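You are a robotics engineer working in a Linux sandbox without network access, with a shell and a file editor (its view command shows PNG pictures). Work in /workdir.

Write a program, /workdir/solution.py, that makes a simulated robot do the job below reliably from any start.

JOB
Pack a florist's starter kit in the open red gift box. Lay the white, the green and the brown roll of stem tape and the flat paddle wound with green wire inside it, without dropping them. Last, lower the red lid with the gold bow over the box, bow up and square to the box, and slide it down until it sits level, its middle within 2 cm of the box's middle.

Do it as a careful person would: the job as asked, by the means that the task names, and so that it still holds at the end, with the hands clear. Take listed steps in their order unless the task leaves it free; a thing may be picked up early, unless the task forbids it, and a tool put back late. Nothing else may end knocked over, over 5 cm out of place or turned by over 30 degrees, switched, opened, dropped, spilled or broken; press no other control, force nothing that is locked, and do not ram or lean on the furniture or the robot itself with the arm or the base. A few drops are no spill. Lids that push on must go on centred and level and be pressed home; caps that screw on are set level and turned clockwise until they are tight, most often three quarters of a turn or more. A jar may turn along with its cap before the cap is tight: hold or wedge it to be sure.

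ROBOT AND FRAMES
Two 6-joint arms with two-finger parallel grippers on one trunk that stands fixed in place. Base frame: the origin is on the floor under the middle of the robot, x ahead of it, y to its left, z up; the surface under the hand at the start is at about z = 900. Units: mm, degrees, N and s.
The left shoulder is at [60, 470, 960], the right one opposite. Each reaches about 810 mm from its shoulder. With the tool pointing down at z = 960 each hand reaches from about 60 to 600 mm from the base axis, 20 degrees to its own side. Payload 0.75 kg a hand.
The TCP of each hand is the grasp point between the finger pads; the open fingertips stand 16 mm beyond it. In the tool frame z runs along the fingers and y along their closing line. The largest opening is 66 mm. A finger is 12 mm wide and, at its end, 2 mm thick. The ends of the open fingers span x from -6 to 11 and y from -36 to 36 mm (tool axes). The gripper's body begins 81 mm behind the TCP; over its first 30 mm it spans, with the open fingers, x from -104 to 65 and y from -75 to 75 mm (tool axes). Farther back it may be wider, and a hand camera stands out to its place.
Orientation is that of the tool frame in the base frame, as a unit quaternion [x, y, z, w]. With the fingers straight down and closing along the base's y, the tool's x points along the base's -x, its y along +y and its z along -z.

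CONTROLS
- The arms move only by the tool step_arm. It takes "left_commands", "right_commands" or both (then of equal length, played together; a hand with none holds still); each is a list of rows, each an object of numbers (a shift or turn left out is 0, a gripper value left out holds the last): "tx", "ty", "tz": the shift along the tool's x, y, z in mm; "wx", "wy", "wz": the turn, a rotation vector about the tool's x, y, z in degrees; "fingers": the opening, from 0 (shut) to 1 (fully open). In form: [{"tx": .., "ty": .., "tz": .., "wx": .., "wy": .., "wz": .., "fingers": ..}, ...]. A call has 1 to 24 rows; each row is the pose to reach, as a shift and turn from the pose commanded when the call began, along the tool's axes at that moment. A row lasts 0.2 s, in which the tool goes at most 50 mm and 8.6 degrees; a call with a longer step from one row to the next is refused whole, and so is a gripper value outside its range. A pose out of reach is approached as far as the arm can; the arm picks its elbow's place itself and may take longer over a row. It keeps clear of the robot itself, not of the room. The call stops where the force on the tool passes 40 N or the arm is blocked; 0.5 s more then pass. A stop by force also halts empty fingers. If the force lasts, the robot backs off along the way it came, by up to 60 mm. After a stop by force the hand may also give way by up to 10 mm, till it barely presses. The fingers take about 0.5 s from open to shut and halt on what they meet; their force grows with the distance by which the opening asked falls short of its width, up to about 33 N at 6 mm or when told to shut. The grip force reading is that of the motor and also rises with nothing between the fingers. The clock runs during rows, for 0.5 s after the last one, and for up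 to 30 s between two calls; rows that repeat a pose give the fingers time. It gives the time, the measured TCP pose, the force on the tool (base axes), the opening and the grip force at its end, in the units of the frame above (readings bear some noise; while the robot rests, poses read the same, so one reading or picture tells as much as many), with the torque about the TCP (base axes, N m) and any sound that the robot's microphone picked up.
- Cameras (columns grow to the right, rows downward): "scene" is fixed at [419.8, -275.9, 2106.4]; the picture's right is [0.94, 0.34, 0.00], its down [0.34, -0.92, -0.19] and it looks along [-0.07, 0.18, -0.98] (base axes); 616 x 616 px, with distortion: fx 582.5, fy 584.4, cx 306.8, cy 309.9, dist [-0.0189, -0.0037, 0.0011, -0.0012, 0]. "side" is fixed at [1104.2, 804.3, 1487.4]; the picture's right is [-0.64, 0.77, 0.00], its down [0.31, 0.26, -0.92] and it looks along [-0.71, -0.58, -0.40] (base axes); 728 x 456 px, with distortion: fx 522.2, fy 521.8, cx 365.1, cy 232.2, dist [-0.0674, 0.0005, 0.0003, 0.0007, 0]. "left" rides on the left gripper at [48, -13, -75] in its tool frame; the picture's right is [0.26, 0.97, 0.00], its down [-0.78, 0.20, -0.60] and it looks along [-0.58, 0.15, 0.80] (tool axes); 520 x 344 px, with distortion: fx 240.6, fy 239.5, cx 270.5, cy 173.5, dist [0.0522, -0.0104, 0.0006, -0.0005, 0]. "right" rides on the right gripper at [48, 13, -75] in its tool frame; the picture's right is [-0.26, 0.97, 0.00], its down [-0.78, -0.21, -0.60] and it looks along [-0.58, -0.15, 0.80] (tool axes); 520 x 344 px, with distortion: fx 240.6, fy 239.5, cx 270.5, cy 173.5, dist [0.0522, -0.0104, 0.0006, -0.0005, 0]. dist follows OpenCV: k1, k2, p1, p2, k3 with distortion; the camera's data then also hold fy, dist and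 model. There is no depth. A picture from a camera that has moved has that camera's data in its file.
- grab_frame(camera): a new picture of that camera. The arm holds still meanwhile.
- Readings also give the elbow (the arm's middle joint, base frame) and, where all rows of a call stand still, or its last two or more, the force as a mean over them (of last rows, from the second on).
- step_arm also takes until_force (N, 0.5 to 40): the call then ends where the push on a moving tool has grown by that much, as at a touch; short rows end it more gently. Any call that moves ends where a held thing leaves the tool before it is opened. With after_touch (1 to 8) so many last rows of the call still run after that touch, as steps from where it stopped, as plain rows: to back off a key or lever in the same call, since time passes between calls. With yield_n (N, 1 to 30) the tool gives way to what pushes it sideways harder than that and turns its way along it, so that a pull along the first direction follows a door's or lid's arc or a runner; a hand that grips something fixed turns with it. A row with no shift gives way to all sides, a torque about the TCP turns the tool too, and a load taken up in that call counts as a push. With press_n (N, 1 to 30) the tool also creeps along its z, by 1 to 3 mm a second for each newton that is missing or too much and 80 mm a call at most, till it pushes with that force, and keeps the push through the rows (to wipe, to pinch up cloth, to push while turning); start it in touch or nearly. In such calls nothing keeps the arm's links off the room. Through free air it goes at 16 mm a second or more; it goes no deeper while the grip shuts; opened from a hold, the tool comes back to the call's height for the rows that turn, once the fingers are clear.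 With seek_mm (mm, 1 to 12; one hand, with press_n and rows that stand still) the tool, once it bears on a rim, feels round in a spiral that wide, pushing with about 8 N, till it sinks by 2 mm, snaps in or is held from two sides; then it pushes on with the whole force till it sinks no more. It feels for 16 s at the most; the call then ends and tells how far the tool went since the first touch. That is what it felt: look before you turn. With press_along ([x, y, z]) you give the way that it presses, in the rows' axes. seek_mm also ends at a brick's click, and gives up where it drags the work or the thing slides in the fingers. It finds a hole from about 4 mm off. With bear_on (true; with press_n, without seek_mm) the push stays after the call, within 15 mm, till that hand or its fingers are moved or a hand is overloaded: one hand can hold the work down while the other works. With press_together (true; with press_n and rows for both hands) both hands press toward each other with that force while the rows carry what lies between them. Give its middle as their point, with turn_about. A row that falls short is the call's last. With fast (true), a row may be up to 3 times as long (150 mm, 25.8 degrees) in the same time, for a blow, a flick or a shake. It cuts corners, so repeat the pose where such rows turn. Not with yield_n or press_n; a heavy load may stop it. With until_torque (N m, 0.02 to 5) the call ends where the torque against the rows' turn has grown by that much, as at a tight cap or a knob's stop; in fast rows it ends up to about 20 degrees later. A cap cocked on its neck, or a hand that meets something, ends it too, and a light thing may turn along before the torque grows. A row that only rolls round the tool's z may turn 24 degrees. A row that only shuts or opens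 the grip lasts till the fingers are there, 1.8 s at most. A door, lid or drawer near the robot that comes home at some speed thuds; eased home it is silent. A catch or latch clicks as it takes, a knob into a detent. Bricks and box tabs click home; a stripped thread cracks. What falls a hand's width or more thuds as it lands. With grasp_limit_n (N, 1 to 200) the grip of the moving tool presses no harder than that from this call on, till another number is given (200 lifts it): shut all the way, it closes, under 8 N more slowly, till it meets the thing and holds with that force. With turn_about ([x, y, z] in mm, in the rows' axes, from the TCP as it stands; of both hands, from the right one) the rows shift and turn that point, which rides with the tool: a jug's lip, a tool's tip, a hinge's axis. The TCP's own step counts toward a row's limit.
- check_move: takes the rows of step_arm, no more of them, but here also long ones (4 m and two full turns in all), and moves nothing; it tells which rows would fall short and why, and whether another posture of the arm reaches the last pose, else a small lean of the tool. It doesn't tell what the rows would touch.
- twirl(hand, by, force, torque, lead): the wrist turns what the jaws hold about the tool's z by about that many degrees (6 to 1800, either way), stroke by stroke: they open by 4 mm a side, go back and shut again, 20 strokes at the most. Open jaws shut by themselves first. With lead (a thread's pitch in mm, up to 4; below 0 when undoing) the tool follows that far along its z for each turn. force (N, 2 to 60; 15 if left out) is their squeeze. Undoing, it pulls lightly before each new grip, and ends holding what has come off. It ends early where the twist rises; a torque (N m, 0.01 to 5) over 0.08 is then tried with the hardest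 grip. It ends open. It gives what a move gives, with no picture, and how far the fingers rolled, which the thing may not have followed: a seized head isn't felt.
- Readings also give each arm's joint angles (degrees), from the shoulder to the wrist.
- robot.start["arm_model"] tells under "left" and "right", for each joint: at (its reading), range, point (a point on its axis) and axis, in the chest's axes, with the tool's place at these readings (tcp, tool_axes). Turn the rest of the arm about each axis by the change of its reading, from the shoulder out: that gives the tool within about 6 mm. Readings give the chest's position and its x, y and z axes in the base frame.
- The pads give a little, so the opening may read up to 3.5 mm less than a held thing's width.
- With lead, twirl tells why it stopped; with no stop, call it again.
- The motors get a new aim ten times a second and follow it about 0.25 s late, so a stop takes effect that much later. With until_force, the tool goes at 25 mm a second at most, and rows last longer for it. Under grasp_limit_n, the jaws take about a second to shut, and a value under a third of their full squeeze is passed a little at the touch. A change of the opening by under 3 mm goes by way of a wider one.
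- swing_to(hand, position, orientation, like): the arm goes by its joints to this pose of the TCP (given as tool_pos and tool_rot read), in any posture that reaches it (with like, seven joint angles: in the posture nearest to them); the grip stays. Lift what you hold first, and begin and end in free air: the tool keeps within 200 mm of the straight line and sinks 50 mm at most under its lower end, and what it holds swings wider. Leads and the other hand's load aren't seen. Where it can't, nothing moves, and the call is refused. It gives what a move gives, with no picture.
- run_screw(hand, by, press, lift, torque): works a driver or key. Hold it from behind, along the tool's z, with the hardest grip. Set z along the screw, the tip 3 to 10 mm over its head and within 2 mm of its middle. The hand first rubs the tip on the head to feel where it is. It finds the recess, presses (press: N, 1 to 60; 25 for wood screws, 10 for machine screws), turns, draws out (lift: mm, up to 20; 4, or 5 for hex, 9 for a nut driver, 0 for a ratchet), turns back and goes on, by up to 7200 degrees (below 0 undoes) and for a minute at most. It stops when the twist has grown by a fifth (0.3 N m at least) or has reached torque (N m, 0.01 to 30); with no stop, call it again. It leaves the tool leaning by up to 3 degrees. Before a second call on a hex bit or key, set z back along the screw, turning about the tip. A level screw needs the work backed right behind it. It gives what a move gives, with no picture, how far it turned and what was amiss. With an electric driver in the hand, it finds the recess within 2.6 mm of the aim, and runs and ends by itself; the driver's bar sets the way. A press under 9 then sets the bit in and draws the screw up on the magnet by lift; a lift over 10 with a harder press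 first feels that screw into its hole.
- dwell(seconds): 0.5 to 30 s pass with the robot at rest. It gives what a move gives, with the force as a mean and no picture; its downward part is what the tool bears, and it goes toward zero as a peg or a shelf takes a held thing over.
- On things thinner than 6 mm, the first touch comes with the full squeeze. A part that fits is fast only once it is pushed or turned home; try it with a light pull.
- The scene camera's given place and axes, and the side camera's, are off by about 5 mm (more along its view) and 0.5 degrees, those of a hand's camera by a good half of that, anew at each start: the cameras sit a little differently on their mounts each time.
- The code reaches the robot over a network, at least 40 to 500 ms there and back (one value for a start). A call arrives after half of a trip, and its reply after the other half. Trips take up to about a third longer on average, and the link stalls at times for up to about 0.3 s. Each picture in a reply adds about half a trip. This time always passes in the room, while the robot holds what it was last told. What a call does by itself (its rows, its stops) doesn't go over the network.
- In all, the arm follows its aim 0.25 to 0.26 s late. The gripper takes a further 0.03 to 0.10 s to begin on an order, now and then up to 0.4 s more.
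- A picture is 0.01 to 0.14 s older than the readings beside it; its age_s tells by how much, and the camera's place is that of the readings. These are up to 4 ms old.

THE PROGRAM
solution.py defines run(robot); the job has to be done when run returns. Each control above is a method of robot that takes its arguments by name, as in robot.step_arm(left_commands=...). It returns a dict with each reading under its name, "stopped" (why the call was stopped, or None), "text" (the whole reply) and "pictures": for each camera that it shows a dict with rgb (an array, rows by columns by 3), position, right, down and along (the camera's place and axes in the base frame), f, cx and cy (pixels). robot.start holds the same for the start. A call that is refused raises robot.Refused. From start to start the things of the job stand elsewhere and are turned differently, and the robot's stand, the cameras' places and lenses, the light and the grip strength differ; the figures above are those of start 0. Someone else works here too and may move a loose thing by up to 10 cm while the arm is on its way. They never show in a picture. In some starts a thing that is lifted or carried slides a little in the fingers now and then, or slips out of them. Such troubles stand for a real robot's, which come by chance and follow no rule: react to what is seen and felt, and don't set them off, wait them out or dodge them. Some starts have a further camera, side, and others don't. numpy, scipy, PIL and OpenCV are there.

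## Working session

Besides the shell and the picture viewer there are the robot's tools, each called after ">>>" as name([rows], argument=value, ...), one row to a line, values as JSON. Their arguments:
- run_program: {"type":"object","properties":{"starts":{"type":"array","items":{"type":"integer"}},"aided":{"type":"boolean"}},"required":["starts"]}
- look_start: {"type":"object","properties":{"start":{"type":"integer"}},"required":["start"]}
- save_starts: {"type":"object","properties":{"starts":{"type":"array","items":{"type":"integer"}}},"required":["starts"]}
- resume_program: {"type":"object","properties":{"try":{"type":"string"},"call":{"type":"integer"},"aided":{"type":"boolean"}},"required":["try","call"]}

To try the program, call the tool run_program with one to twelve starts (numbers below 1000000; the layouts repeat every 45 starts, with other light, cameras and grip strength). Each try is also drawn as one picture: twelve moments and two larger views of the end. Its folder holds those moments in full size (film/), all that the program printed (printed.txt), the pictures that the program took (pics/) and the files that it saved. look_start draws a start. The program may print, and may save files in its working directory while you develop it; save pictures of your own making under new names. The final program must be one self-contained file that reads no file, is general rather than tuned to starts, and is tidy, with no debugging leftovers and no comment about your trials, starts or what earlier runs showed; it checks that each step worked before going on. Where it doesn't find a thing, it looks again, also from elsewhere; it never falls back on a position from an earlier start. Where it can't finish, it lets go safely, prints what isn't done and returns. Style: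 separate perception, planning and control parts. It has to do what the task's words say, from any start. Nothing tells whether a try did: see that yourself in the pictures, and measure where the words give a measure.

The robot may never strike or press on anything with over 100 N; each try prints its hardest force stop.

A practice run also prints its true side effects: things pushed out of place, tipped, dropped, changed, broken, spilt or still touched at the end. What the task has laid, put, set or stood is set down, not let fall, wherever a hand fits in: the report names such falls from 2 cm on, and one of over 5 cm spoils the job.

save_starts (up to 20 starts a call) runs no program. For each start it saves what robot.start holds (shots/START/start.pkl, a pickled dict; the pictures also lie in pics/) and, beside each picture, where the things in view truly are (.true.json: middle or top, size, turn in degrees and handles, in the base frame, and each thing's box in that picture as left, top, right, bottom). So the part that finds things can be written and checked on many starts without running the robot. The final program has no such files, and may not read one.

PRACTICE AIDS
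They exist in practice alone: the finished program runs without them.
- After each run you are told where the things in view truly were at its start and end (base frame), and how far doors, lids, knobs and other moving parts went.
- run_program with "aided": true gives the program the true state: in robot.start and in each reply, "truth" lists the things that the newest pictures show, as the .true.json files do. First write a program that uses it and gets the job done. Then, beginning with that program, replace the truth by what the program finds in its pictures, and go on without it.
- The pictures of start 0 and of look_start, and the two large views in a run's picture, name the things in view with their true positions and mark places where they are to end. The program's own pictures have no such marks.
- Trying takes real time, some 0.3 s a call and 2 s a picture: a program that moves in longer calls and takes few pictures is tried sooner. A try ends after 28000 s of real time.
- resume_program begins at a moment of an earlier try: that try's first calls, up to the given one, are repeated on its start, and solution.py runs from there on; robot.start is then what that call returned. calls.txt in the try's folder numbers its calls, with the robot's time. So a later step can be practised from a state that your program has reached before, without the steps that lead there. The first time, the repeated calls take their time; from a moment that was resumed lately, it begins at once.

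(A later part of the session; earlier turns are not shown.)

View /workdir/v/end035.png

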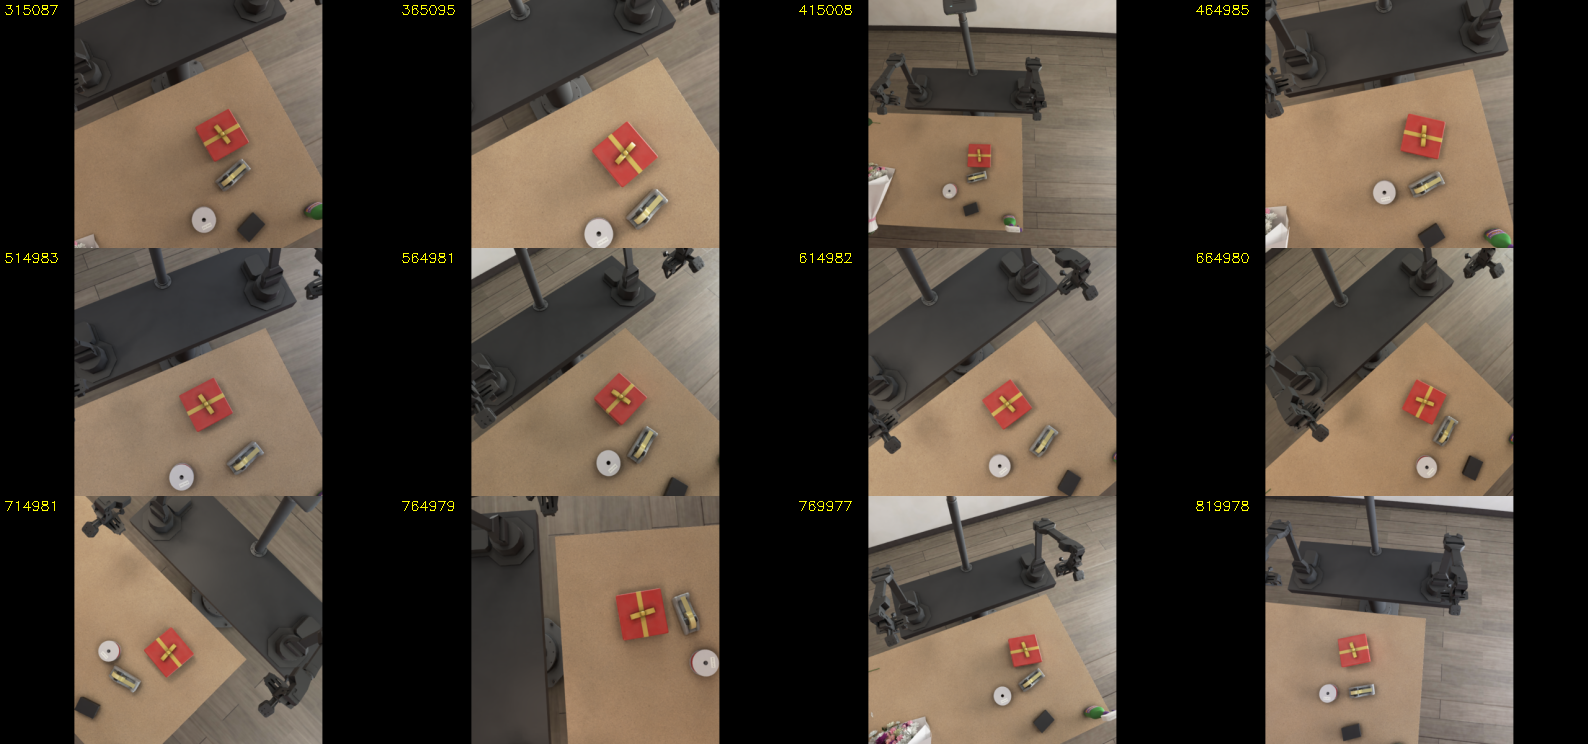

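>>> run_program(starts=[135001,148502,162004,175505,189007,202508,216009,229511,243013,256514,270016,283517])

```text
start 135001: the program ran to its end; ended at 428 s after 183 calls; force stops 0; side effects: none; picture: runs/036_start135001/film.png
truly, at the start (base frame, mm): stem tape middle [499.0, 326.0, 906.0], turned -126.0 degrees; gift box top [561.0, 67.0, 904.0], turned 17.0 degrees; stem tape middle [372.0, 395.0, 906.0], turned -158.0 degrees; stem tape middle [343.0, 185.0, 906.0], turned -154.0 degrees; paddle of florist wire middle [319.0, -61.0, 909.0], turned 35.0 degrees; box lid middle [567.0, -188.0, 926.0], turned -21.0 degrees; gift box middle [561.0, 67.0, 936.0], turned 17.0 degrees
truly, at the end (base frame, mm): stem tape middle [559.0, 86.0, 910.0], turned 178.0 degrees; gift box top [563.0, 68.0, 904.0], turned 18.0 degrees; stem tape middle [559.0, 88.0, 923.0], turned 145.0 degrees; stem tape middle [561.0, 92.0, 936.0], turned 178.0 degrees; paddle of florist wire middle [560.0, 81.0, 952.0], turned 153.0 degrees; box lid middle [563.0, 68.0, 972.0], turned 107.0 degrees; gift box middle [563.0, 68.0, 936.0], turned 18.0 degrees
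Setback: the paddle isn't where it was expected.
The kit is in the box and the lid is on.

start 148502: the program ran to its end; ended at 262 s after 130 calls; force stops 0; side effects: none; picture: runs/036_start148502/film.png
truly, at the start (base frame, mm): stem tape middle [495.0, 262.0, 906.0], turned 158.0 degrees; gift box top [538.0, -7.0, 904.0], turned 106.0 degrees; stem tape middle [369.0, 290.0, 906.0], turned -93.0 degrees; stem tape middle [358.0, 100.0, 906.0], turned 38.0 degrees; paddle of florist wire middle [373.0, -60.0, 909.0], turned 86.0 degrees; box lid middle [541.0, -221.0, 926.0], turned -178.0 degrees; gift box middle [538.0, -7.0, 936.0], turned 106.0 degrees
truly, at the end (base frame, mm): stem tape middle [533.0, 15.0, 910.0], turned 116.0 degrees; gift box top [538.0, -5.0, 904.0], turned 107.0 degrees; stem tape middle [535.0, 9.0, 923.0], turned -137.0 degrees; stem tape middle [536.0, 16.0, 936.0], turned 45.0 degrees; paddle of florist wire middle [542.0, 11.0, 952.0], turned 31.0 degrees; box lid middle [538.0, -6.0, 972.0], turned -163.0 degrees; gift box middle [538.0, -5.0, 936.0], turned 107.0 degrees
The kit is in the box and the lid is on.

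start 162004: the program ran to its end; ended at 396 s after 151 calls; force stops 0; side effects: none; picture: runs/036_start162004/film.png
truly, at the start (base frame, mm): stem tape middle [577.0, 186.0, 906.0], turned 143.0 degrees; gift box top [525.0, -15.0, 904.0], turned -100.0 degrees; stem tape middle [431.0, 239.0, 906.0], turned -140.0 degrees; stem tape middle [310.0, 32.0, 906.0], turned 73.0 degrees; paddle of florist wire middle [315.0, -186.0, 909.0], turned 48.0 degrees; box lid middle [489.0, -298.0, 926.0], turned -82.0 degrees; gift box middle [525.0, -15.0, 936.0], turned -100.0 degrees
truly, at the end (base frame, mm): stem tape middle [507.0, -11.0, 910.0], turned 162.0 degrees; gift box top [527.0, -13.0, 904.0], turned -100.0 degrees; stem tape middle [513.0, -11.0, 923.0], turned -122.0 degrees; stem tape middle [506.0, -9.0, 936.0], turned 50.0 degrees; paddle of florist wire middle [515.0, -11.0, 952.0], turned 36.0 degrees; box lid middle [527.0, -14.0, 972.0], turned -100.0 degrees; gift box middle [527.0, -13.0, 936.0], turned -100.0 degrees
The kit is in the box and the lid is on.

start 175505: the program ran to its end; ended at 279 s after 150 calls; force stops 0; side effects: none; picture: runs/036_start175505/film.png
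truly, at the start (base frame, mm): stem tape middle [468.0, 334.0, 906.0], turned -172.0 degrees; gift box top [550.0, 117.0, 904.0], turned 69.0 degrees; stem tape middle [314.0, 248.0, 906.0], turned 85.0 degrees; stem tape middle [327.0, 145.0, 906.0], turned -21.0 degrees; paddle of florist wire middle [309.0, -56.0, 909.0], turned -75.0 degrees; box lid middle [583.0, -187.0, 926.0], turned -96.0 degrees; gift box middle [550.0, 117.0, 936.0], turned 69.0 degrees
truly, at the end (base frame, mm): stem tape middle [528.0, 107.0, 910.0], turned 175.0 degrees; stem tape middle [531.0, 109.0, 923.0], turned 103.0 degrees; stem tape middle [532.0, 109.0, 936.0], turned -11.0 degrees; paddle of florist wire middle [535.0, 107.0, 952.0], turned -65.0 degrees; box lid middle [551.0, 115.0, 972.0], turned -20.0 degrees; gift box middle [551.0, 116.0, 936.0], turned 69.0 degrees
The kit is in the box and the lid is on.

start 189007: the program ran to its end; ended at 327 s after 151 calls; force stops 0; side effects: none; picture: runs/036_start189007/film.png
truly, at the start (base frame, mm): stem tape middle [636.0, 297.0, 906.0], turned 17.0 degrees; gift box top [553.0, 120.0, 904.0], turned -90.0 degrees; stem tape middle [499.0, 384.0, 906.0], turned -72.0 degrees; stem tape middle [401.0, 237.0, 906.0], turned -173.0 degrees; paddle of florist wire middle [344.0, -22.0, 909.0], turned -32.0 degrees; box lid middle [568.0, -110.0, 926.0], turned -173.0 degrees; gift box middle [553.0, 120.0, 936.0], turned -90.0 degrees
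truly, at the end (base frame, mm): stem tape middle [535.0, 116.0, 910.0], turned 12.0 degrees; gift box top [554.0, 122.0, 904.0], turned -90.0 degrees; stem tape middle [536.0, 114.0, 923.0], turned -63.0 degrees; stem tape middle [538.0, 113.0, 936.0], turned -158.0 degrees; paddle of florist wire middle [542.0, 114.0, 952.0], turned -45.0 degrees; box lid middle [554.0, 122.0, 972.0], turned 0.0 degrees; gift box middle [554.0, 122.0, 936.0], turned -90.0 degrees
The kit is in the box and the lid is on.

start 202508: the program ran to its end; ended at 426 s after 198 calls; force stops 0; side effects: none; picture: runs/036_start202508/film.png
truly, at the start (base frame, mm): stem tape middle [605.0, 123.0, 906.0], turned 153.0 degrees; gift box top [450.0, -96.0, 904.0], turned -90.0 degrees; stem tape middle [342.0, 164.0, 906.0], turned 4.0 degrees; stem tape middle [317.0, -124.0, 906.0], turned 4.0 degrees; paddle of florist wire middle [335.0, -274.0, 909.0], turned 100.0 degrees; box lid middle [529.0, -330.0, 926.0], turned -91.0 degrees; gift box middle [450.0, -96.0, 936.0], turned -90.0 degrees
truly, at the end (base frame, mm): stem tape middle [434.0, -83.0, 910.0], turned 103.0 degrees; stem tape middle [435.0, -82.0, 923.0], turned 90.0 degrees; stem tape middle [435.0, -76.0, 936.0], turned -10.0 degrees; paddle of florist wire middle [438.0, -78.0, 952.0], turned 45.0 degrees; box lid middle [452.0, -91.0, 972.0], turned -180.0 degrees; gift box middle [453.0, -91.0, 936.0], turned -90.0 degrees
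truly, parts that move: leaf shine spray trigger turns from 0 (shut) to 20 (open) degrees: -0 at the start, -0 to -0 on the way, -0 at the end
Setback: the white roll isn't where it was expected.
The kit is in the box and the lid is on.

start 216009: the program ran to its end; ended at 347 s after 161 calls; force stops 0; side effects: none; picture: runs/036_start216009/film.png
truly, at the start (base frame, mm): stem tape middle [529.0, 304.0, 906.0], turned 120.0 degrees; gift box top [547.0, 83.0, 904.0], turned -79.0 degrees; stem tape middle [393.0, 255.0, 906.0], turned 8.0 degrees; stem tape middle [307.0, 120.0, 906.0], turned 6.0 degrees; paddle of florist wire middle [313.0, -69.0, 909.0], turned 71.0 degrees; box lid middle [506.0, -159.0, 926.0], turned 68.0 degrees; gift box middle [547.0, 83.0, 936.0], turned -79.0 degrees
truly, at the end (base frame, mm): stem tape middle [541.0, 103.0, 910.0], turned 55.0 degrees; gift box top [540.0, 82.0, 904.0], turned -79.0 degrees; stem tape middle [538.0, 105.0, 923.0], turned -40.0 degrees; stem tape middle [539.0, 105.0, 936.0], turned -1.0 degrees; paddle of florist wire middle [535.0, 103.0, 952.0], turned -169.0 degrees; box lid middle [540.0, 83.0, 972.0], turned 101.0 degrees; gift box middle [540.0, 82.0, 936.0], turned -79.0 degrees
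Setback: the brown roll isn't where it was expected.
The kit is in the box and the lid is on.

start 229511: the program ran to its end; ended at 333 s after 171 calls; force stops 0; side effects: none; picture: runs/036_start229511/film.png
truly, at the start (base frame, mm): stem tape middle [461.0, 246.0, 906.0], turned -140.0 degrees; gift box top [553.0, 39.0, 904.0], turned -108.0 degrees; stem tape middle [340.0, 170.0, 906.0], turned -53.0 degrees; stem tape middle [307.0, 3.0, 906.0], turned 171.0 degrees; paddle of florist wire middle [376.0, -198.0, 909.0], turned -137.0 degrees; box lid middle [509.0, -372.0, 926.0], turned -173.0 degrees; gift box middle [553.0, 39.0, 936.0], turned -108.0 degrees
truly, at the end (base frame, mm): stem tape middle [534.0, 44.0, 910.0], turned -127.0 degrees; stem tape middle [533.0, 49.0, 923.0], turned -29.0 degrees; stem tape middle [534.0, 45.0, 936.0], turned -150.0 degrees; paddle of florist wire middle [542.0, 47.0, 952.0], turned -64.0 degrees; box lid middle [554.0, 43.0, 972.0], turned -19.0 degrees; gift box middle [553.0, 43.0, 936.0], turned -109.0 degrees
The kit is in the box and the lid is on.

start 243013: the program ran to its end; ended at 448 s after 182 calls; force stops 0; side effects: none; picture: runs/036_start243013/film.png
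truly, at the start (base frame, mm): stem tape middle [574.0, 82.0, 906.0], turned -68.0 degrees; gift box top [471.0, -75.0, 904.0], turned 99.0 degrees; stem tape middle [463.0, 77.0, 906.0], turned 51.0 degrees; stem tape middle [307.0, -23.0, 906.0], turned 112.0 degrees; paddle of florist wire middle [341.0, -305.0, 909.0], turned -85.0 degrees; box lid middle [516.0, -358.0, 926.0], turned 79.0 degrees; gift box middle [471.0, -75.0, 936.0], turned 99.0 degrees
truly, at the end (base frame, mm): stem tape middle [448.0, -59.0, 910.0], turned -115.0 degrees; stem tape middle [448.0, -57.0, 923.0], turned 10.0 degrees; stem tape middle [448.0, -55.0, 936.0], turned 81.0 degrees; paddle of florist wire middle [456.0, -60.0, 952.0], turned -126.0 degrees; box lid middle [470.0, -72.0, 972.0], turned 9.0 degrees; gift box middle [471.0, -72.0, 936.0], turned 99.0 degrees
Setback: the paddle isn't where it was expected.
The kit is in the box and the lid is on.

start 256514: the program ran to its end; ended at 302 s after 141 calls; force stops 0; side effects: none; picture: runs/036_start256514/film.png
truly, at the start (base frame, mm): stem tape middle [595.0, 161.0, 906.0], turned 9.0 degrees; gift box top [496.0, 13.0, 904.0], turned -180.0 degrees; stem tape middle [407.0, 254.0, 906.0], turned 123.0 degrees; stem tape middle [320.0, 35.0, 906.0], turned 19.0 degrees; paddle of florist wire middle [312.0, -82.0, 909.0], turned -10.0 degrees; box lid middle [471.0, -233.0, 926.0], turned 10.0 degrees; gift box middle [496.0, 13.0, 936.0], turned -180.0 degrees
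truly, at the end (base frame, mm): stem tape middle [501.0, 32.0, 910.0], turned -30.0 degrees; gift box top [494.0, 13.0, 904.0], turned -179.0 degrees; stem tape middle [496.0, 26.0, 923.0], turned 65.0 degrees; stem tape middle [499.0, 33.0, 936.0], turned 22.0 degrees; paddle of florist wire middle [503.0, 26.0, 952.0], turned 46.0 degrees; box lid middle [494.0, 12.0, 972.0], turned 91.0 degrees; gift box middle [494.0, 13.0, 936.0], turned -179.0 degrees
Setback: the brown roll isn't where it was expected.
The kit is in the box and the lid is on.

start 270016: the program ran to its end; ended at 259 s after 130 calls; force stops 0; side effects: none; picture: runs/036_start270016/film.png
truly, at the start (base frame, mm): stem tape middle [451.0, 156.0, 906.0], turned 20.0 degrees; gift box top [463.0, -2.0, 904.0], turned -101.0 degrees; stem tape middle [353.0, 247.0, 906.0], turned -110.0 degrees; stem tape middle [312.0, -33.0, 906.0], turned 65.0 degrees; paddle of florist wire middle [323.0, -191.0, 909.0], turned 109.0 degrees; box lid middle [516.0, -258.0, 926.0], turned 157.0 degrees; gift box middle [463.0, -2.0, 936.0], turned -101.0 degrees
truly, at the end (base frame, mm): stem tape middle [445.0, 3.0, 910.0], turned 54.0 degrees; gift box top [466.0, 3.0, 904.0], turned -101.0 degrees; stem tape middle [449.0, 2.0, 923.0], turned -98.0 degrees; stem tape middle [449.0, 0.0, 936.0], turned 101.0 degrees; paddle of florist wire middle [450.0, 0.0, 952.0], turned 79.0 degrees; box lid middle [465.0, 3.0, 972.0], turned -101.0 degrees; gift box middle [466.0, 3.0, 936.0], turned -101.0 degrees
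The kit is in the box and the lid is on.

start 283517: the program ran to its end; ended at 347 s after 148 calls; force stops 0; side effects: none; picture: runs/036_start283517/film.png
truly, at the start (base frame, mm): stem tape middle [562.0, 201.0, 906.0], turned -87.0 degrees; gift box top [510.0, -4.0, 904.0], turned 170.0 degrees; stem tape middle [311.0, 239.0, 906.0], turned -156.0 degrees; stem tape middle [310.0, 52.0, 906.0], turned -77.0 degrees; paddle of florist wire middle [319.0, -153.0, 909.0], turned 75.0 degrees; box lid middle [504.0, -279.0, 926.0], turned 16.0 degrees; gift box middle [510.0, -4.0, 936.0], turned 170.0 degrees
truly, at the end (base frame, mm): stem tape middle [492.0, -6.0, 910.0], turned -77.0 degrees; gift box top [511.0, -4.0, 904.0], turned 170.0 degrees; stem tape middle [497.0, -4.0, 923.0], turned -121.0 degrees; stem tape middle [496.0, -12.0, 936.0], turned -44.0 degrees; paddle of florist wire middle [496.0, -14.0, 952.0], turned 35.0 degrees; box lid middle [511.0, -5.0, 972.0], turned 80.0 degrees; gift box middle [511.0, -4.0, 936.0], turned 170.0 degrees
The kit is in the box and the lid is on.
```

>>> run_program(starts=[297019,310520,324022,337523,351025,364526,378028,391529,405030,418531,432032,445534])

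```text
start 297019: the program ran to its end; ended at 337 s after 152 calls; force stops 0; side effects: none; picture: runs/037_start297019/film.png
truly, at the start (base frame, mm): stem tape middle [580.0, 280.0, 906.0], turned -4.0 degrees; gift box top [568.0, 116.0, 904.0], turned 175.0 degrees; stem tape middle [442.0, 391.0, 906.0], turned -16.0 degrees; stem tape middle [320.0, 117.0, 906.0], turned -38.0 degrees; paddle of florist wire middle [308.0, -27.0, 909.0], turned 154.0 degrees; box lid middle [532.0, -187.0, 926.0], turned 44.0 degrees; gift box middle [568.0, 116.0, 936.0], turned 175.0 degrees
truly, at the end (base frame, mm): stem tape middle [549.0, 113.0, 910.0], turned 3.0 degrees; gift box top [569.0, 113.0, 904.0], turned 175.0 degrees; stem tape middle [551.0, 112.0, 923.0], turned -7.0 degrees; stem tape middle [553.0, 111.0, 936.0], turned 1.0 degrees; paddle of florist wire middle [555.0, 113.0, 952.0], turned 129.0 degrees; box lid middle [569.0, 111.0, 972.0], turned 175.0 degrees; gift box middle [569.0, 113.0, 936.0], turned 175.0 degrees
The kit is in the box and the lid is on.

start 310520: the program ran to its end; ended at 287 s after 143 calls; force stops 0; side effects: none; picture: runs/037_start310520/film.png
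truly, at the start (base frame, mm): stem tape middle [569.0, 163.0, 906.0], turned 3.0 degrees; gift box top [501.0, -14.0, 904.0], turned 85.0 degrees; stem tape middle [352.0, 267.0, 906.0], turned 115.0 degrees; stem tape middle [356.0, 84.0, 906.0], turned 176.0 degrees; paddle of florist wire middle [314.0, -79.0, 909.0], turned 170.0 degrees; box lid middle [433.0, -215.0, 926.0], turned -179.0 degrees; gift box middle [501.0, -14.0, 936.0], turned 85.0 degrees
truly, at the end (base frame, mm): stem tape middle [482.0, -23.0, 910.0], turned 11.0 degrees; gift box top [503.0, -13.0, 904.0], turned 84.0 degrees; stem tape middle [488.0, -14.0, 923.0], turned 138.0 degrees; stem tape middle [488.0, -18.0, 936.0], turned -173.0 degrees; paddle of florist wire middle [490.0, -18.0, 952.0], turned -111.0 degrees; box lid middle [502.0, -14.0, 972.0], turned -95.0 degrees; gift box middle [503.0, -13.0, 936.0], turned 84.0 degrees
truly, parts that move: leaf shine spray trigger turns from 0 (shut) to 20 (open) degrees: -0 at the start, -0 to -0 on the way, -0 at the end
Setback: the white roll isn't where it was expected.
The kit is in the box and the lid is on.

start 324022: the program ran to its end; ended at 334 s after 161 calls; force stops 0; side effects: none; picture: runs/037_start324022/film.png
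truly, at the start (base frame, mm): stem tape middle [603.0, 306.0, 906.0], turned 118.0 degrees; gift box top [599.0, 163.0, 904.0], turned 4.0 degrees; stem tape middle [478.0, 319.0, 906.0], turned 31.0 degrees; stem tape middle [335.0, 227.0, 906.0], turned 60.0 degrees; paddle of florist wire middle [305.0, 36.0, 909.0], turned 166.0 degrees; box lid middle [460.0, -153.0, 926.0], turned 163.0 degrees; gift box middle [599.0, 163.0, 936.0], turned 4.0 degrees
truly, at the end (base frame, mm): stem tape middle [579.0, 161.0, 910.0], turned 133.0 degrees; gift box top [599.0, 163.0, 904.0], turned 4.0 degrees; stem tape middle [584.0, 160.0, 923.0], turned 46.0 degrees; stem tape middle [585.0, 159.0, 936.0], turned 85.0 degrees; paddle of florist wire middle [588.0, 160.0, 952.0], turned 139.0 degrees; box lid middle [598.0, 163.0, 972.0], turned 5.0 degrees; gift box middle [599.0, 163.0, 936.0], turned 4.0 degrees
truly, parts that move: leaf shine spray trigger turns from 0 (shut) to 20 (open) degrees: -0 at the start, -0 to -0 on the way, -0 at the end
Setback: the green roll isn't where it was expected.
The kit is in the box and the lid is on.

start 337523: the program ran to its end; ended at 329 s after 174 calls; force stops 0; side effects: none; picture: runs/037_start337523/film.png
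truly, at the start (base frame, mm): stem tape middle [702.0, 286.0, 906.0], turned -89.0 degrees; gift box top [570.0, 152.0, 904.0], turned 178.0 degrees; stem tape middle [314.0, 321.0, 906.0], turned -74.0 degrees; stem tape middle [420.0, 203.0, 906.0], turned -122.0 degrees; paddle of florist wire middle [346.0, -21.0, 909.0], turned 155.0 degrees; box lid middle [569.0, -214.0, 926.0], turned 166.0 degrees; gift box middle [570.0, 152.0, 936.0], turned 178.0 degrees
truly, at the end (base frame, mm): stem tape middle [551.0, 145.0, 910.0], turned -147.0 degrees; stem tape middle [551.0, 144.0, 923.0], turned -46.0 degrees; stem tape middle [550.0, 141.0, 936.0], turned -102.0 degrees; paddle of florist wire middle [557.0, 146.0, 952.0], turned 134.0 degrees; box lid middle [572.0, 141.0, 972.0], turned -1.0 degrees; gift box middle [572.0, 142.0, 936.0], turned 179.0 degrees
truly, parts that move: leaf shine spray trigger turns from 0 (shut) to 20 (open) degrees: -0 at the start, -0 to -0 on the way, -0 at the end
The kit is in the box and the lid is on.

start 351025: the program ran to its end; ended at 332 s after 170 calls; force stops 0; side effects: none; picture: runs/037_start351025/film.png
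truly, at the start (base frame, mm): stem tape middle [454.0, 277.0, 906.0], turned -98.0 degrees; gift box top [554.0, 96.0, 904.0], turned 37.0 degrees; stem tape middle [303.0, 342.0, 906.0], turned 170.0 degrees; stem tape middle [302.0, 225.0, 906.0], turned 36.0 degrees; paddle of florist wire middle [303.0, 7.0, 909.0], turned 57.0 degrees; box lid middle [484.0, -201.0, 926.0], turned -163.0 degrees; gift box middle [554.0, 96.0, 936.0], turned 37.0 degrees
truly, at the end (base frame, mm): stem tape middle [579.0, 70.0, 910.0], turned -121.0 degrees; gift box top [591.0, 53.0, 904.0], turned 37.0 degrees; stem tape middle [583.0, 65.0, 923.0], turned 100.0 degrees; stem tape middle [579.0, 69.0, 936.0], turned 26.0 degrees; paddle of florist wire middle [589.0, 57.0, 952.0], turned 142.0 degrees; box lid middle [591.0, 53.0, 972.0], turned -53.0 degrees; gift box middle [591.0, 53.0, 936.0], turned 37.0 degrees
Setback: the box isn't where it was expected.
The kit is in the box and the lid is on.

start 364526: the program ran to its end; ended at 487 s after 217 calls; force stops 0; side effects: none; picture: runs/037_start364526/film.png
truly, at the start (base frame, mm): stem tape middle [466.0, 165.0, 906.0], turned 7.0 degrees; gift box top [488.0, 2.0, 904.0], turned -80.0 degrees; stem tape middle [325.0, 215.0, 906.0], turned -165.0 degrees; stem tape middle [311.0, -9.0, 906.0], turned 95.0 degrees; paddle of florist wire middle [309.0, -198.0, 909.0], turned 100.0 degrees; box lid middle [510.0, -227.0, 926.0], turned 169.0 degrees; gift box middle [488.0, 2.0, 936.0], turned -80.0 degrees
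truly, at the end (base frame, mm): stem tape middle [548.0, 33.0, 910.0], turned -26.0 degrees; gift box top [549.0, 15.0, 904.0], turned -79.0 degrees; stem tape middle [551.0, 31.0, 923.0], turned 168.0 degrees; stem tape middle [553.0, 36.0, 936.0], turned 108.0 degrees; paddle of florist wire middle [553.0, 28.0, 952.0], turned 146.0 degrees; box lid middle [548.0, 15.0, 972.0], turned -79.0 degrees; gift box middle [549.0, 15.0, 936.0], turned -79.0 degrees
Setback: the box isn't where it was expected.
The kit is in the box and the lid is on.

start 378028: the program ran to its end; ended at 316 s after 161 calls; force stops 0; side effects: none; picture: runs/037_start378028/film.png
truly, at the start (base frame, mm): stem tape middle [577.0, 280.0, 906.0], turned 26.0 degrees; gift box top [495.0, 35.0, 904.0], turned -98.0 degrees; stem tape middle [336.0, 309.0, 906.0], turned -18.0 degrees; stem tape middle [301.0, 99.0, 906.0], turned 1.0 degrees; paddle of florist wire middle [313.0, -27.0, 909.0], turned -73.0 degrees; box lid middle [399.0, -244.0, 926.0], turned -162.0 degrees; gift box middle [495.0, 35.0, 936.0], turned -98.0 degrees
truly, at the end (base frame, mm): stem tape middle [478.0, 37.0, 910.0], turned 33.0 degrees; stem tape middle [477.0, 37.0, 923.0], turned 2.0 degrees; stem tape middle [476.0, 38.0, 936.0], turned 39.0 degrees; paddle of florist wire middle [485.0, 38.0, 952.0], turned -54.0 degrees; box lid middle [497.0, 37.0, 972.0], turned -98.0 degrees; gift box middle [497.0, 37.0, 936.0], turned -98.0 degrees
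truly, parts that move: leaf shine spray trigger turns from 0 (shut) to 20 (open) degrees: -0 at the start, -0 to -0 on the way, -0 at the end
Setback: the white roll isn't where it was expected.
The kit is in the box and the lid is on.

start 391529: the program ran to its end; ended at 301 s after 139 calls; force stops 0; side effects: none; picture: runs/037_start391529/film.png
truly, at the start (base frame, mm): stem tape middle [611.0, 200.0, 906.0], turned -48.0 degrees; gift box top [498.0, -1.0, 904.0], turned -176.0 degrees; stem tape middle [429.0, 230.0, 906.0], turned 3.0 degrees; stem tape middle [335.0, 34.0, 906.0], turned -153.0 degrees; paddle of florist wire middle [362.0, -174.0, 909.0], turned 96.0 degrees; box lid middle [569.0, -209.0, 926.0], turned -2.0 degrees; gift box middle [498.0, -1.0, 936.0], turned -176.0 degrees
truly, at the end (base frame, mm): stem tape middle [501.0, 20.0, 910.0], turned -103.0 degrees; gift box top [499.0, 0.0, 904.0], turned -175.0 degrees; stem tape middle [502.0, 16.0, 923.0], turned -52.0 degrees; stem tape middle [506.0, 24.0, 936.0], turned -161.0 degrees; paddle of florist wire middle [505.0, 17.0, 952.0], turned 50.0 degrees; box lid middle [499.0, -1.0, 972.0], turned 5.0 degrees; gift box middle [499.0, 0.0, 936.0], turned -175.0 degrees
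Setback: the white roll isn't where it was expected.
The kit is in the box and the lid is on.

start 405030: the program ran to its end; ended at 360 s after 179 calls; force stops 0; side effects: none; picture: runs/037_start405030/film.png
truly, at the start (base frame, mm): stem tape middle [546.0, 355.0, 906.0], turned 137.0 degrees; gift box top [596.0, 114.0, 904.0], turned 171.0 degrees; stem tape middle [379.0, 313.0, 906.0], turned 31.0 degrees; stem tape middle [352.0, 153.0, 906.0], turned -126.0 degrees; paddle of florist wire middle [337.0, -18.0, 909.0], turned -143.0 degrees; box lid middle [530.0, -195.0, 926.0], turned 67.0 degrees; gift box middle [596.0, 114.0, 936.0], turned 171.0 degrees
truly, at the end (base frame, mm): stem tape middle [576.0, 116.0, 910.0], turned 142.0 degrees; stem tape middle [577.0, 117.0, 923.0], turned 33.0 degrees; stem tape middle [579.0, 117.0, 936.0], turned -89.0 degrees; paddle of florist wire middle [584.0, 124.0, 952.0], turned -54.0 degrees; box lid middle [596.0, 116.0, 972.0], turned 171.0 degrees; gift box middle [596.0, 115.0, 936.0], turned 171.0 degrees
Setback: the green roll isn't where it was expected.
The kit is in the box and the lid is on.

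start 418531: the program ran to its end; ended at 325 s after 134 calls; force stops 0; side effects: none; picture: runs/037_start418531/film.png
truly, at the start (base frame, mm): stem tape middle [645.0, 178.0, 906.0], turned 76.0 degrees; gift box top [542.0, 27.0, 904.0], turned -78.0 degrees; stem tape middle [329.0, 248.0, 906.0], turned 174.0 degrees; stem tape middle [323.0, 150.0, 906.0], turned -33.0 degrees; paddle of florist wire middle [406.0, -54.0, 909.0], turned 90.0 degrees; box lid middle [594.0, -213.0, 926.0], turned -115.0 degrees; gift box middle [542.0, 27.0, 936.0], turned -78.0 degrees
truly, at the end (base frame, mm): stem tape middle [541.0, 48.0, 910.0], turned 45.0 degrees; gift box top [545.0, 27.0, 904.0], turned -77.0 degrees; stem tape middle [544.0, 43.0, 923.0], turned 141.0 degrees; stem tape middle [550.0, 43.0, 936.0], turned -51.0 degrees; paddle of florist wire middle [552.0, 39.0, 952.0], turned 42.0 degrees; box lid middle [544.0, 27.0, 972.0], turned -167.0 degrees; gift box middle [545.0, 27.0, 936.0], turned -77.0 degrees
The kit is in the box and the lid is on.

start 432032: the program ran to its end; ended at 310 s after 159 calls; force stops 0; side effects: none; picture: runs/037_start432032/film.png
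truly, at the start (base frame, mm): stem tape middle [595.0, 340.0, 906.0], turned -76.0 degrees; gift box top [586.0, 120.0, 904.0], turned -90.0 degrees; stem tape middle [459.0, 352.0, 906.0], turned 66.0 degrees; stem tape middle [309.0, 92.0, 906.0], turned 171.0 degrees; paddle of florist wire middle [428.0, -5.0, 909.0], turned -177.0 degrees; box lid middle [547.0, -145.0, 926.0], turned 172.0 degrees; gift box middle [586.0, 120.0, 936.0], turned -90.0 degrees
truly, at the end (base frame, mm): stem tape middle [567.0, 117.0, 910.0], turned -71.0 degrees; stem tape middle [568.0, 117.0, 923.0], turned 79.0 degrees; stem tape middle [569.0, 116.0, 936.0], turned -130.0 degrees; paddle of florist wire middle [578.0, 117.0, 952.0], turned 150.0 degrees; box lid middle [585.0, 119.0, 972.0], turned 0.0 degrees; gift box middle [585.0, 118.0, 936.0], turned -90.0 degrees
truly, parts that move: leaf shine spray trigger turns from 0 (shut) to 20 (open) degrees: -0 at the start, -0 to -0 on the way, -0 at the end
Setback: the white roll isn't where it was expected.
The kit is in the box and the lid is on.

start 445534: the program ran to its end; ended at 342 s after 173 calls; force stops 0; side effects: none; picture: runs/037_start445534/film.png
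truly, at the start (base frame, mm): stem tape middle [476.0, 55.0, 906.0], turned -131.0 degrees; gift box top [461.0, -133.0, 904.0], turned 101.0 degrees; stem tape middle [373.0, 158.0, 906.0], turned -160.0 degrees; stem tape middle [310.0, -64.0, 906.0], turned -88.0 degrees; paddle of florist wire middle [301.0, -183.0, 909.0], turned -104.0 degrees; box lid middle [502.0, -363.0, 926.0], turned 26.0 degrees; gift box middle [461.0, -133.0, 936.0], turned 101.0 degrees
truly, at the end (base frame, mm): stem tape middle [485.0, -141.0, 910.0], turned -136.0 degrees; stem tape middle [484.0, -142.0, 923.0], turned -180.0 degrees; stem tape middle [487.0, -142.0, 936.0], turned -105.0 degrees; paddle of florist wire middle [476.0, -135.0, 952.0], turned -123.0 degrees; box lid middle [461.0, -132.0, 972.0], turned 11.0 degrees; gift box middle [462.0, -132.0, 936.0], turned 101.0 degrees
The kit is in the box and the lid is on.
```

```bash
cd /workdir; cat src/0_head.py src/1_geometry.py src/2_shapes.py src/3_kinematics.py
```

```text
"""Packs three rolls of stem tape and a paddle of wire in the red gift box and puts the lid on.

Perception fits the outlines of simple shapes to the pictures. Planning picks the arm, the grip and
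the place for each thing. Control moves the arms. The job checks each step and recovers from setbacks.
"""

import itertools
from collections import Counter
from contextlib import suppress
from dataclasses import dataclass

import cv2
import numpy as np
from scipy.linalg import block_diag
from scipy.spatial import ConvexHull
from scipy.spatial.transform import Rotation

# ======================================================================================
# Geometry (mm and degrees, in the robot's base frame unless told otherwise)
# ======================================================================================

UP = np.array([0.0, 0.0, 1.0])


def turn(vector):
    """Rotation matrix of a rotation vector in degrees."""
    return cv2.Rodrigues(np.radians(np.asarray(vector, float)))[0]


def turn_vector(matrix):
    return Rotation.from_matrix(matrix).as_rotvec(degrees=True)


def wrap(angle, period=360.0):
    return (angle + period / 2) % period - period / 2


def heading(vectors):
    return np.degrees(np.arctan2(vectors[..., 1], vectors[..., 0]))


def direction(angles):
    """Level unit vectors with these headings."""
    angles = np.radians(angles)
    return np.stack([np.cos(angles), np.sin(angles), 0 * angles], axis=-1)


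def length(vector):
    return float(np.linalg.norm(vector))


def unit(vectors):
    return vectors / np.maximum(np.linalg.norm(vectors, axis=-1, keepdims=True), 1e-9)


def doubt(shift, angle):
    """The covariance of a pose from the spreads of its shift and turn (one number or three each)."""
    return np.diag(np.maximum(np.r_[np.ones(3) * shift, np.ones(3) * angle], 1e-3) ** 2)


class Pose:
    """A rigid placement: origin p and axes R (as columns). It may also hold an array of them."""

    def __init__(self, p=(0, 0, 0), R=np.eye(3)):
        self.p = np.asarray(p, float)
        self.R = np.asarray(R, float)

    @staticmethod
    def level(x, y, z, yaw=0.0):
        return Pose((x, y, z), turn((0, 0, yaw)))

    @staticmethod
    def array(poses):
        return Pose([pose.p for pose in poses], [pose.R for pose in poses])

    def __getitem__(self, index):
        return Pose(self.p[index], self.R[index])

    def __matmul__(self, other):
        return Pose(self.p + (self.R @ other.p[..., None])[..., 0], self.R @ other.R)

    def inverse(self):
        return Pose(-self.R.T @ self.p, self.R.T)

    def apply(self, points):
        turned = np.asarray(points, float) @ np.swapaxes(self.R, -1, -2)
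        return turned + (self.p if self.p.ndim == 1 else self.p[..., None, :])

    def local(self, points):
        return (np.asarray(points, float) - self.p) @ self.R

    def shifted(self, shift):
        return Pose(self.p + shift, self.R)

    def nudged(self, step):
        """Shifted by step[:3] and turned about its own origin by step[3:], in outer axes."""
        return Pose(self.p + step[:3], turn(step[3:]) @ self.R)

    def step_to(self, other):
        return np.r_[other.p - self.p, turn_vector(other.R @ self.R.T)]

    def way_to(self, other, pace, turning=5.0):
        """Poses on the straight way to another, no more than pace and turning apart."""
        step = self.step_to(other)
        count = int(max(length(step[:3]) / pace, length(step[3:]) / turning)) + 1
        return [self.nudged(step * (k + 1) / count) for k in range(count)]

    @property
    def yaw(self):
        return heading(self.R[..., 0])

    @property
    def tilt(self):
        return float(np.degrees(np.arccos(np.clip(self.R[2, 2], -1, 1))))


class Solid:
    """A convex piece of one material."""

    def __init__(self, corners, material):
        self.corners = np.asarray(corners, float)
        self.material = material
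        hull = ConvexHull(self.corners)
        self.planes = np.unique(hull.equations.round(6), axis=0)
        self.facets = hull.equations
        self.sides = np.array([(i, j) for i, row in enumerate(hull.neighbors) for j in row if i < j])
        self.edges = self.corners[[np.intersect1d(*hull.simplices[pair]) for pair in self.sides]]

    def outline(self, eye):
        """The edges that bound it as seen from eye."""
        facing = self.facets[:, :3] @ eye + self.facets[:, 3] > 0
        return self.edges[facing[self.sides[:, 0]] != facing[self.sides[:, 1]]]

    def entry(self, eye, rays):
        """How far along each ray from eye it begins (inf where the ray misses)."""
        height = self.planes[:, :3] @ eye + self.planes[:, 3]
        rate = rays @ self.planes[:, :3].T
        rate[np.abs(rate) < 1e-9] = 1e-9
        reach = -height / rate
        near = np.where(rate < 0, reach, -np.inf).max(axis=1)
        far = np.where(rate > 0, reach, np.inf).min(axis=1)
        return np.where((near < far) & (near > 0), near, np.inf)

    def gap(self, points):
        """Roughly how far the points are outside it (below zero: inside)."""
        return (points @ self.planes[:, :3].T + self.planes[:, 3]).max(axis=-1)


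def dotted(corners, spacing):
    """Points along the closed line through the corners."""
    return np.concatenate([np.linspace(a, b, int(length(b - a) / spacing) + 1, endpoint=False)
                           for a, b in zip(corners, np.roll(corners, -1, axis=0))])


def block(xs, ys, zs, material, rounding=0.0):
    corners = np.array(list(itertools.product(xs, ys, zs)), float)
    if rounding:
        outward = np.sign(corners - corners.mean(axis=0))
        ways = unit(np.array(list(itertools.product((0, 1), repeat=3))[1:], float))
        corners = np.concatenate([corners + rounding * outward * (way - 1) for way in ways])
    return Solid(corners, material)


def disc(radius, zs, material, sides=24):
    angles = np.arange(sides) * 2 * np.pi / sides
    radius = radius / np.sqrt(np.cos(np.pi / sides))
    return Solid([(radius * np.cos(a), radius * np.sin(a), z) for a in angles for z in zs], material)


def both(half):
    return (-half, half)


class Frame:
    """A pose that may ride on another frame and may carry solids."""

    def __init__(self, pose, parent=None, solids=()):
        self.pose, self.parent, self.solids = pose, parent, solids

    @property
    def world(self):
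        return self.parent.world @ self.pose if self.parent else self.pose

    def rides_on(self, other):
        return self is other or (self.parent is not None and self.parent.rides_on(other))

    def attach(self, parent):
        """Ride on another frame (None: on none) from now on, without moving."""
        world = self.world
        self.parent, self.pose = parent, parent.world.inverse() @ world if parent else world

    def corners(self):
        return self.world.apply(np.concatenate([solid.corners for solid in self.solids]))

    def gap(self, points, above=-np.inf, most=15.0):
        """How far the points are from those of its solids that stand higher than above, up to most."""
        pose, corners = self.world, self.corners()
        gaps = np.full(points.shape[:-1], most)
        near = np.all((points > corners.min(axis=0) - most) & (points < corners.max(axis=0) + most), axis=-1)
        local = pose.local(points[near])
        for solid in self.solids:
            if pose.apply(solid.corners)[:, 2].max() > above:
                gaps[near] = np.minimum(gaps[near], solid.gap(local))
        return gaps


# ======================================================================================
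# Shapes of the things and of the hand. A thing's origin is the middle of its foot.
# ======================================================================================

TABLE_Z = 900.0
ROLL_RADIUS, ROLL_HEIGHT, CORE_RADIUS = 33.0, 13.0, 12.6
PADDLE_HEIGHT, PADDLE_WIDTH = 18.3, 49.0
BOX_HALF, BOX_INNER_HALF, BOX_HEIGHT, BOX_FLOOR = 80.1, 77.5, 72.1, 3.5
LID_HALF, LID_HEIGHT, LID_DEPTH, KNOT_HEIGHT, BOW_SKEW = 84.35, 30.8, 26.0, 52.5, 8.0
FINGER_REACH, FULL_OPENING = 16.0, 66.0

COLOURS = {
    "table": (172, 138, 104), "red": (186, 70, 60), "gold": (206, 168, 85),
    "lining": (184, 169, 153), "white": (230, 218, 200), "green": (92, 116, 71),
    "brown": (116, 88, 66), "core": (176, 146, 110), "hole": (64, 49, 35),
    "wire": (49, 90, 43), "wood": (192, 156, 105), "finger": (60, 58, 58),
}


def roll_shape(colour):
    return [disc(ROLL_RADIUS, (0, ROLL_HEIGHT), colour),
            disc(CORE_RADIUS + 2, (ROLL_HEIGHT, ROLL_HEIGHT + 0.05), "core", 16),
            disc(CORE_RADIUS, (ROLL_HEIGHT, ROLL_HEIGHT + 0.1), "hole", 16)]


def paddle_shape():
    return [block(both(41.8), both(PADDLE_WIDTH / 2), (0, PADDLE_HEIGHT), "wire", rounding=5.7),
            block((41.8, 59.8), both(20), (8, 11), "wood"),
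            block((-59.8, -41.8), both(20), (8, 11), "wood")]


def box_shape():
    solids = [block(both(BOX_INNER_HALF), both(BOX_INNER_HALF), (0, BOX_FLOOR), "lining")]
    for inner, outer, material in ((BOX_HALF - 0.6, BOX_HALF, "red"),
                                   (BOX_INNER_HALF, BOX_HALF - 0.6, "lining")):
        for side in (-1, 1):
            across = (side * inner, side * outer)
            solids.append(block(across, both(outer), (0, BOX_HEIGHT), material))
            solids.append(block(both(outer), across, (0, BOX_HEIGHT), material))
    return solids


def lid_shape():
    """The ribbon runs along y, the loops of the bow nearly along x."""
    top, skin = LID_HEIGHT, 0.4
    solids = [block(both(LID_HALF), both(LID_HALF), (0, top), "red", rounding=2.9),
              block(both(9), both(LID_HALF + skin), (top, top + skin), "gold"),
              block(both(8), both(9), (top, KNOT_HEIGHT), "gold", rounding=4.5)]
    angles = np.arange(12) * np.pi / 6
    for side in (-1, 1):
        solids.append(block(both(9), (side * LID_HALF, side * (LID_HALF + skin)), (0, top), "gold"))
        loop = [(side * (23.3 + 23 * np.cos(a)), y, top + 10.5 + 10.1 * np.sin(a) + 2.3 * np.cos(a))
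                for a in angles for y in both(9)]
        solids.append(Solid(Pose.level(0, 0, 0, BOW_SKEW).apply(loop), "gold"))
    return solids


def finger_shape(side):
    """In the tool's axes, with the pad at y = 0."""
    blade = [(x, y, FINGER_REACH) for x in (-1.8, 8.3) for y in (-0.1, 0.3)]
    blade += [(x, y, -40) for x, y in ((19.7, 24), (17.7, 4), (-20.8, 4.8), (-15, 24))]
    root = [(x, y, z) for x, z in ((19, -32), (24, -40), (24, -52), (19, -66), (-22, -40), (-30, -66))
            for y in (3, 29)]
    return [Solid(np.array(corners) * (1, side, 1), material)
            for corners, material in ((blade, "finger"), (root, "arm"))]


def gripper_shape():
    """The rail, the block ahead of it, the camera's stalk and the wrist, in the tool's axes."""
    return [block((-22, 34), both(77), (-111, -80), "arm"),
            block((-104, 0), both(25), (-130, -80), "arm"),
            block((0, 65), both(30), (-115, -76), "arm"),
            block((-30, 50), both(32), (-215, -111), "arm")]


def link_shape(reach):
    return [block((-70, 40), both(36), (-35, reach + 30), "arm")]


# ======================================================================================
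# Kinematics: six joints (waist, shoulder, elbow, forearm roll, wrist bend, tool roll)
# ======================================================================================

class Linkage:
    """One arm's joints. With all angles zero it points straight up, the tool's axes as the base's."""

    AXES = np.eye(3)[[2, 1, 1, 2, 1, 2]]

    def __init__(self, start, side):
        model = start["arm_model"][side]
        points = np.array(model["point"]) + start["chest position"]
        self.shoulder = points[1]
        self.upper, self.fore = length(points[3] - points[1]), length(points[5] - points[3])
        self.hand = length(np.array(model["tcp"]) - model["point"][5])

    def chain(self, joints):
        """The pose of the tool, and a point and the direction of each joint's axis."""
        pose, points, axes = Pose(self.shoulder), [], []
        for angle, axis, link in zip(joints, self.AXES, (0, self.upper, self.fore, 0, self.hand, 0)):
            points.append(pose.p)
            axes.append(pose.R @ axis)
            pose = pose @ Pose(R=turn(angle * axis)) @ Pose((0, 0, link))
        return pose, np.array(points), np.array(axes)

    def wrist(self, tool):
        return tool.p - self.hand * tool.R[..., 2] - self.shoulder

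    def stretch(self, tool):
        """Distance from the shoulder to the wrist."""
        return np.linalg.norm(self.wrist(tool), axis=-1)

    def joints(self, tool):
        """Joint angles with the elbow up and the wrist bent downward."""
        wrist, span = self.wrist(tool), self.stretch(tool)
        cosine = (span ** 2 - self.upper ** 2 - self.fore ** 2) / (2 * self.upper * self.fore)
        elbow = np.arccos(np.clip(cosine, -1, 1))
        shoulder = (np.arccos(wrist[..., 2] / span)
                    - np.arctan2(self.fore * np.sin(elbow), self.upper + self.fore * np.cos(elbow)))
        waist, pitch = heading(wrist), np.asarray(shoulder + elbow)[..., None]
        along, across = direction(waist) * np.sin(pitch) + UP * np.cos(pitch), direction(waist + 90)
        m = np.stack([np.cross(across, along), across, along], axis=-2) @ tool.R
        bend = np.degrees(np.arccos(np.clip(m[..., 2, 2], -1, 1)))
        return np.stack([waist, np.degrees(shoulder), np.degrees(elbow),
                         heading(m[..., 2]), bend, heading(m[..., 2, :] * (-1, 1, 1))], axis=-1)

    def swing(self, first, last):
        """Poses on a swing by the joints, but turned about the wrist so that a level load stays level."""
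        start, sweep = self.joints(first), self.joints(last) - self.joints(first)
        count = int(np.abs(sweep / (3, 3, 6, 6, 6, 6)).max()) + 1
        for share in np.arange(1, count + 1) / count:
            tool = self.chain(start + share * sweep)[0]
            upward = tool.R @ ((1 - share) * first.R[2] + share * last.R[2])
            axes = Rotation.align_vectors(UP, upward)[0].as_matrix() @ tool.R
            yield Pose(tool.p + self.hand * (axes - tool.R)[:, 2], axes)


class Calibration:
    """Learns from the hand's pictures how the true hand differs from the readings.

    Its values are the joints' offsets, their sag, a tool offset and a base offset."""

    SPREADS = np.r_[1.2, 1.5, 1.5, 2, 2, 3, 0.8, 0.8, 0.4, 1, 1, 1, 0.3, 0.3, 0.3, 6, 6, 4, 0.4, 0.4, 0.4]
    SCATTER = doubt(0.8, 0.25)

    def __init__(self, linkage):
        self.linkage = linkage
        self.values = np.zeros(len(self.SPREADS))
        self.covariance = np.diag(self.SPREADS ** 2)

    def slopes(self, reading):
        _, points, axes = self.linkage.chain(self.linkage.joints(reading))
        joints = np.vstack([np.radians(np.cross(axes, reading.p - points)).T, axes.T])
        levers = ((reading.p - points) * np.cross(UP, axes)).sum(axis=1)
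        sag = joints[:, [1, 2, 4]] * levers[[1, 2, 4]] / (500, 500, 200)
        return np.c_[joints, sag, block_diag(reading.R, reading.R), np.eye(6)]

    def true(self, reading):
        return reading.nudged(self.slopes(reading) @ self.values)

    def reading_for(self, pose):
        reading = pose
        for _ in range(3):
            reading = reading.nudged(self.true(reading).step_to(pose))
        return reading

    def doubt(self, reading):
        slopes = self.slopes(reading)
        return slopes @ self.covariance @ slopes.T + self.SCATTER

    def learn(self, reading, seen, doubt_left):
        before = self.doubt(reading)
        gain = self.covariance @ self.slopes(reading).T @ np.linalg.inv(before)
        self.values = self.values + gain @ self.true(reading).step_to(seen)
        self.covariance = self.covariance - gain @ (before - doubt_left) @ gain.T


class ArmModel:
    """Where an arm, its hand, fingers and camera truly are, as far as that is known."""

    def __init__(self, start, side):
        self.side = side
        self.linkage = Linkage(start, side)
        self.calibration = Calibration(self.linkage)
        self.hand = Frame(Pose(), solids=gripper_shape())
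        self.fingers = [Frame(Pose(), self.hand, finger_shape(sign)) for sign in (-1, 1)]
        self.links = [Frame(Pose(), solids=link_shape(r)) for r in (self.linkage.upper, self.linkage.fore)]
        self.camera, self.camera_doubt = None, doubt(3, 0.3)
        self.correction = Pose()
        self.read(start)

    def read(self, reply):
        value = {key[len(self.side) + 1:]: reply[key] for key in reply if key.startswith(self.side + "_")}
        self.reading = Pose(value["tool_pos"], Rotation.from_quat(value["tool_rot"]).as_matrix())
        self.joint_readings = list(value["joint angles"])
        self.opening = value["gripper_width"]
        self.joints = self.linkage.joints(self.reading)
        self.hand.pose = self.calibration.true(self.reading) @ self.correction
        for sign, finger in zip((-1, 1), self.fingers):
            finger.pose = Pose((0, sign * self.opening / 2, 0))
        points = self.linkage.chain(self.joints)[1]
        for link, point, pitch in zip(self.links, points[1:], np.cumsum(self.joints[1:3])):
            link.pose = Pose(point, turn(self.joints[0] * UP) @ turn((0, pitch, 0)))

    def learn(self, doubt_left):
        """Takes the hand's pose, as just fitted to a picture, for the true one."""
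        self.calibration.learn(self.reading, self.hand.pose, doubt_left)
        self.correction = self.calibration.true(self.reading).inverse() @ self.hand.pose

    def reading_for(self, pose):
        return self.calibration.reading_for(pose @ self.correction.inverse())

    def stretch(self, pose):
        return self.linkage.stretch(self.reading_for(pose))

    def outward(self, point):
        return heading(point - self.linkage.shoulder)
```

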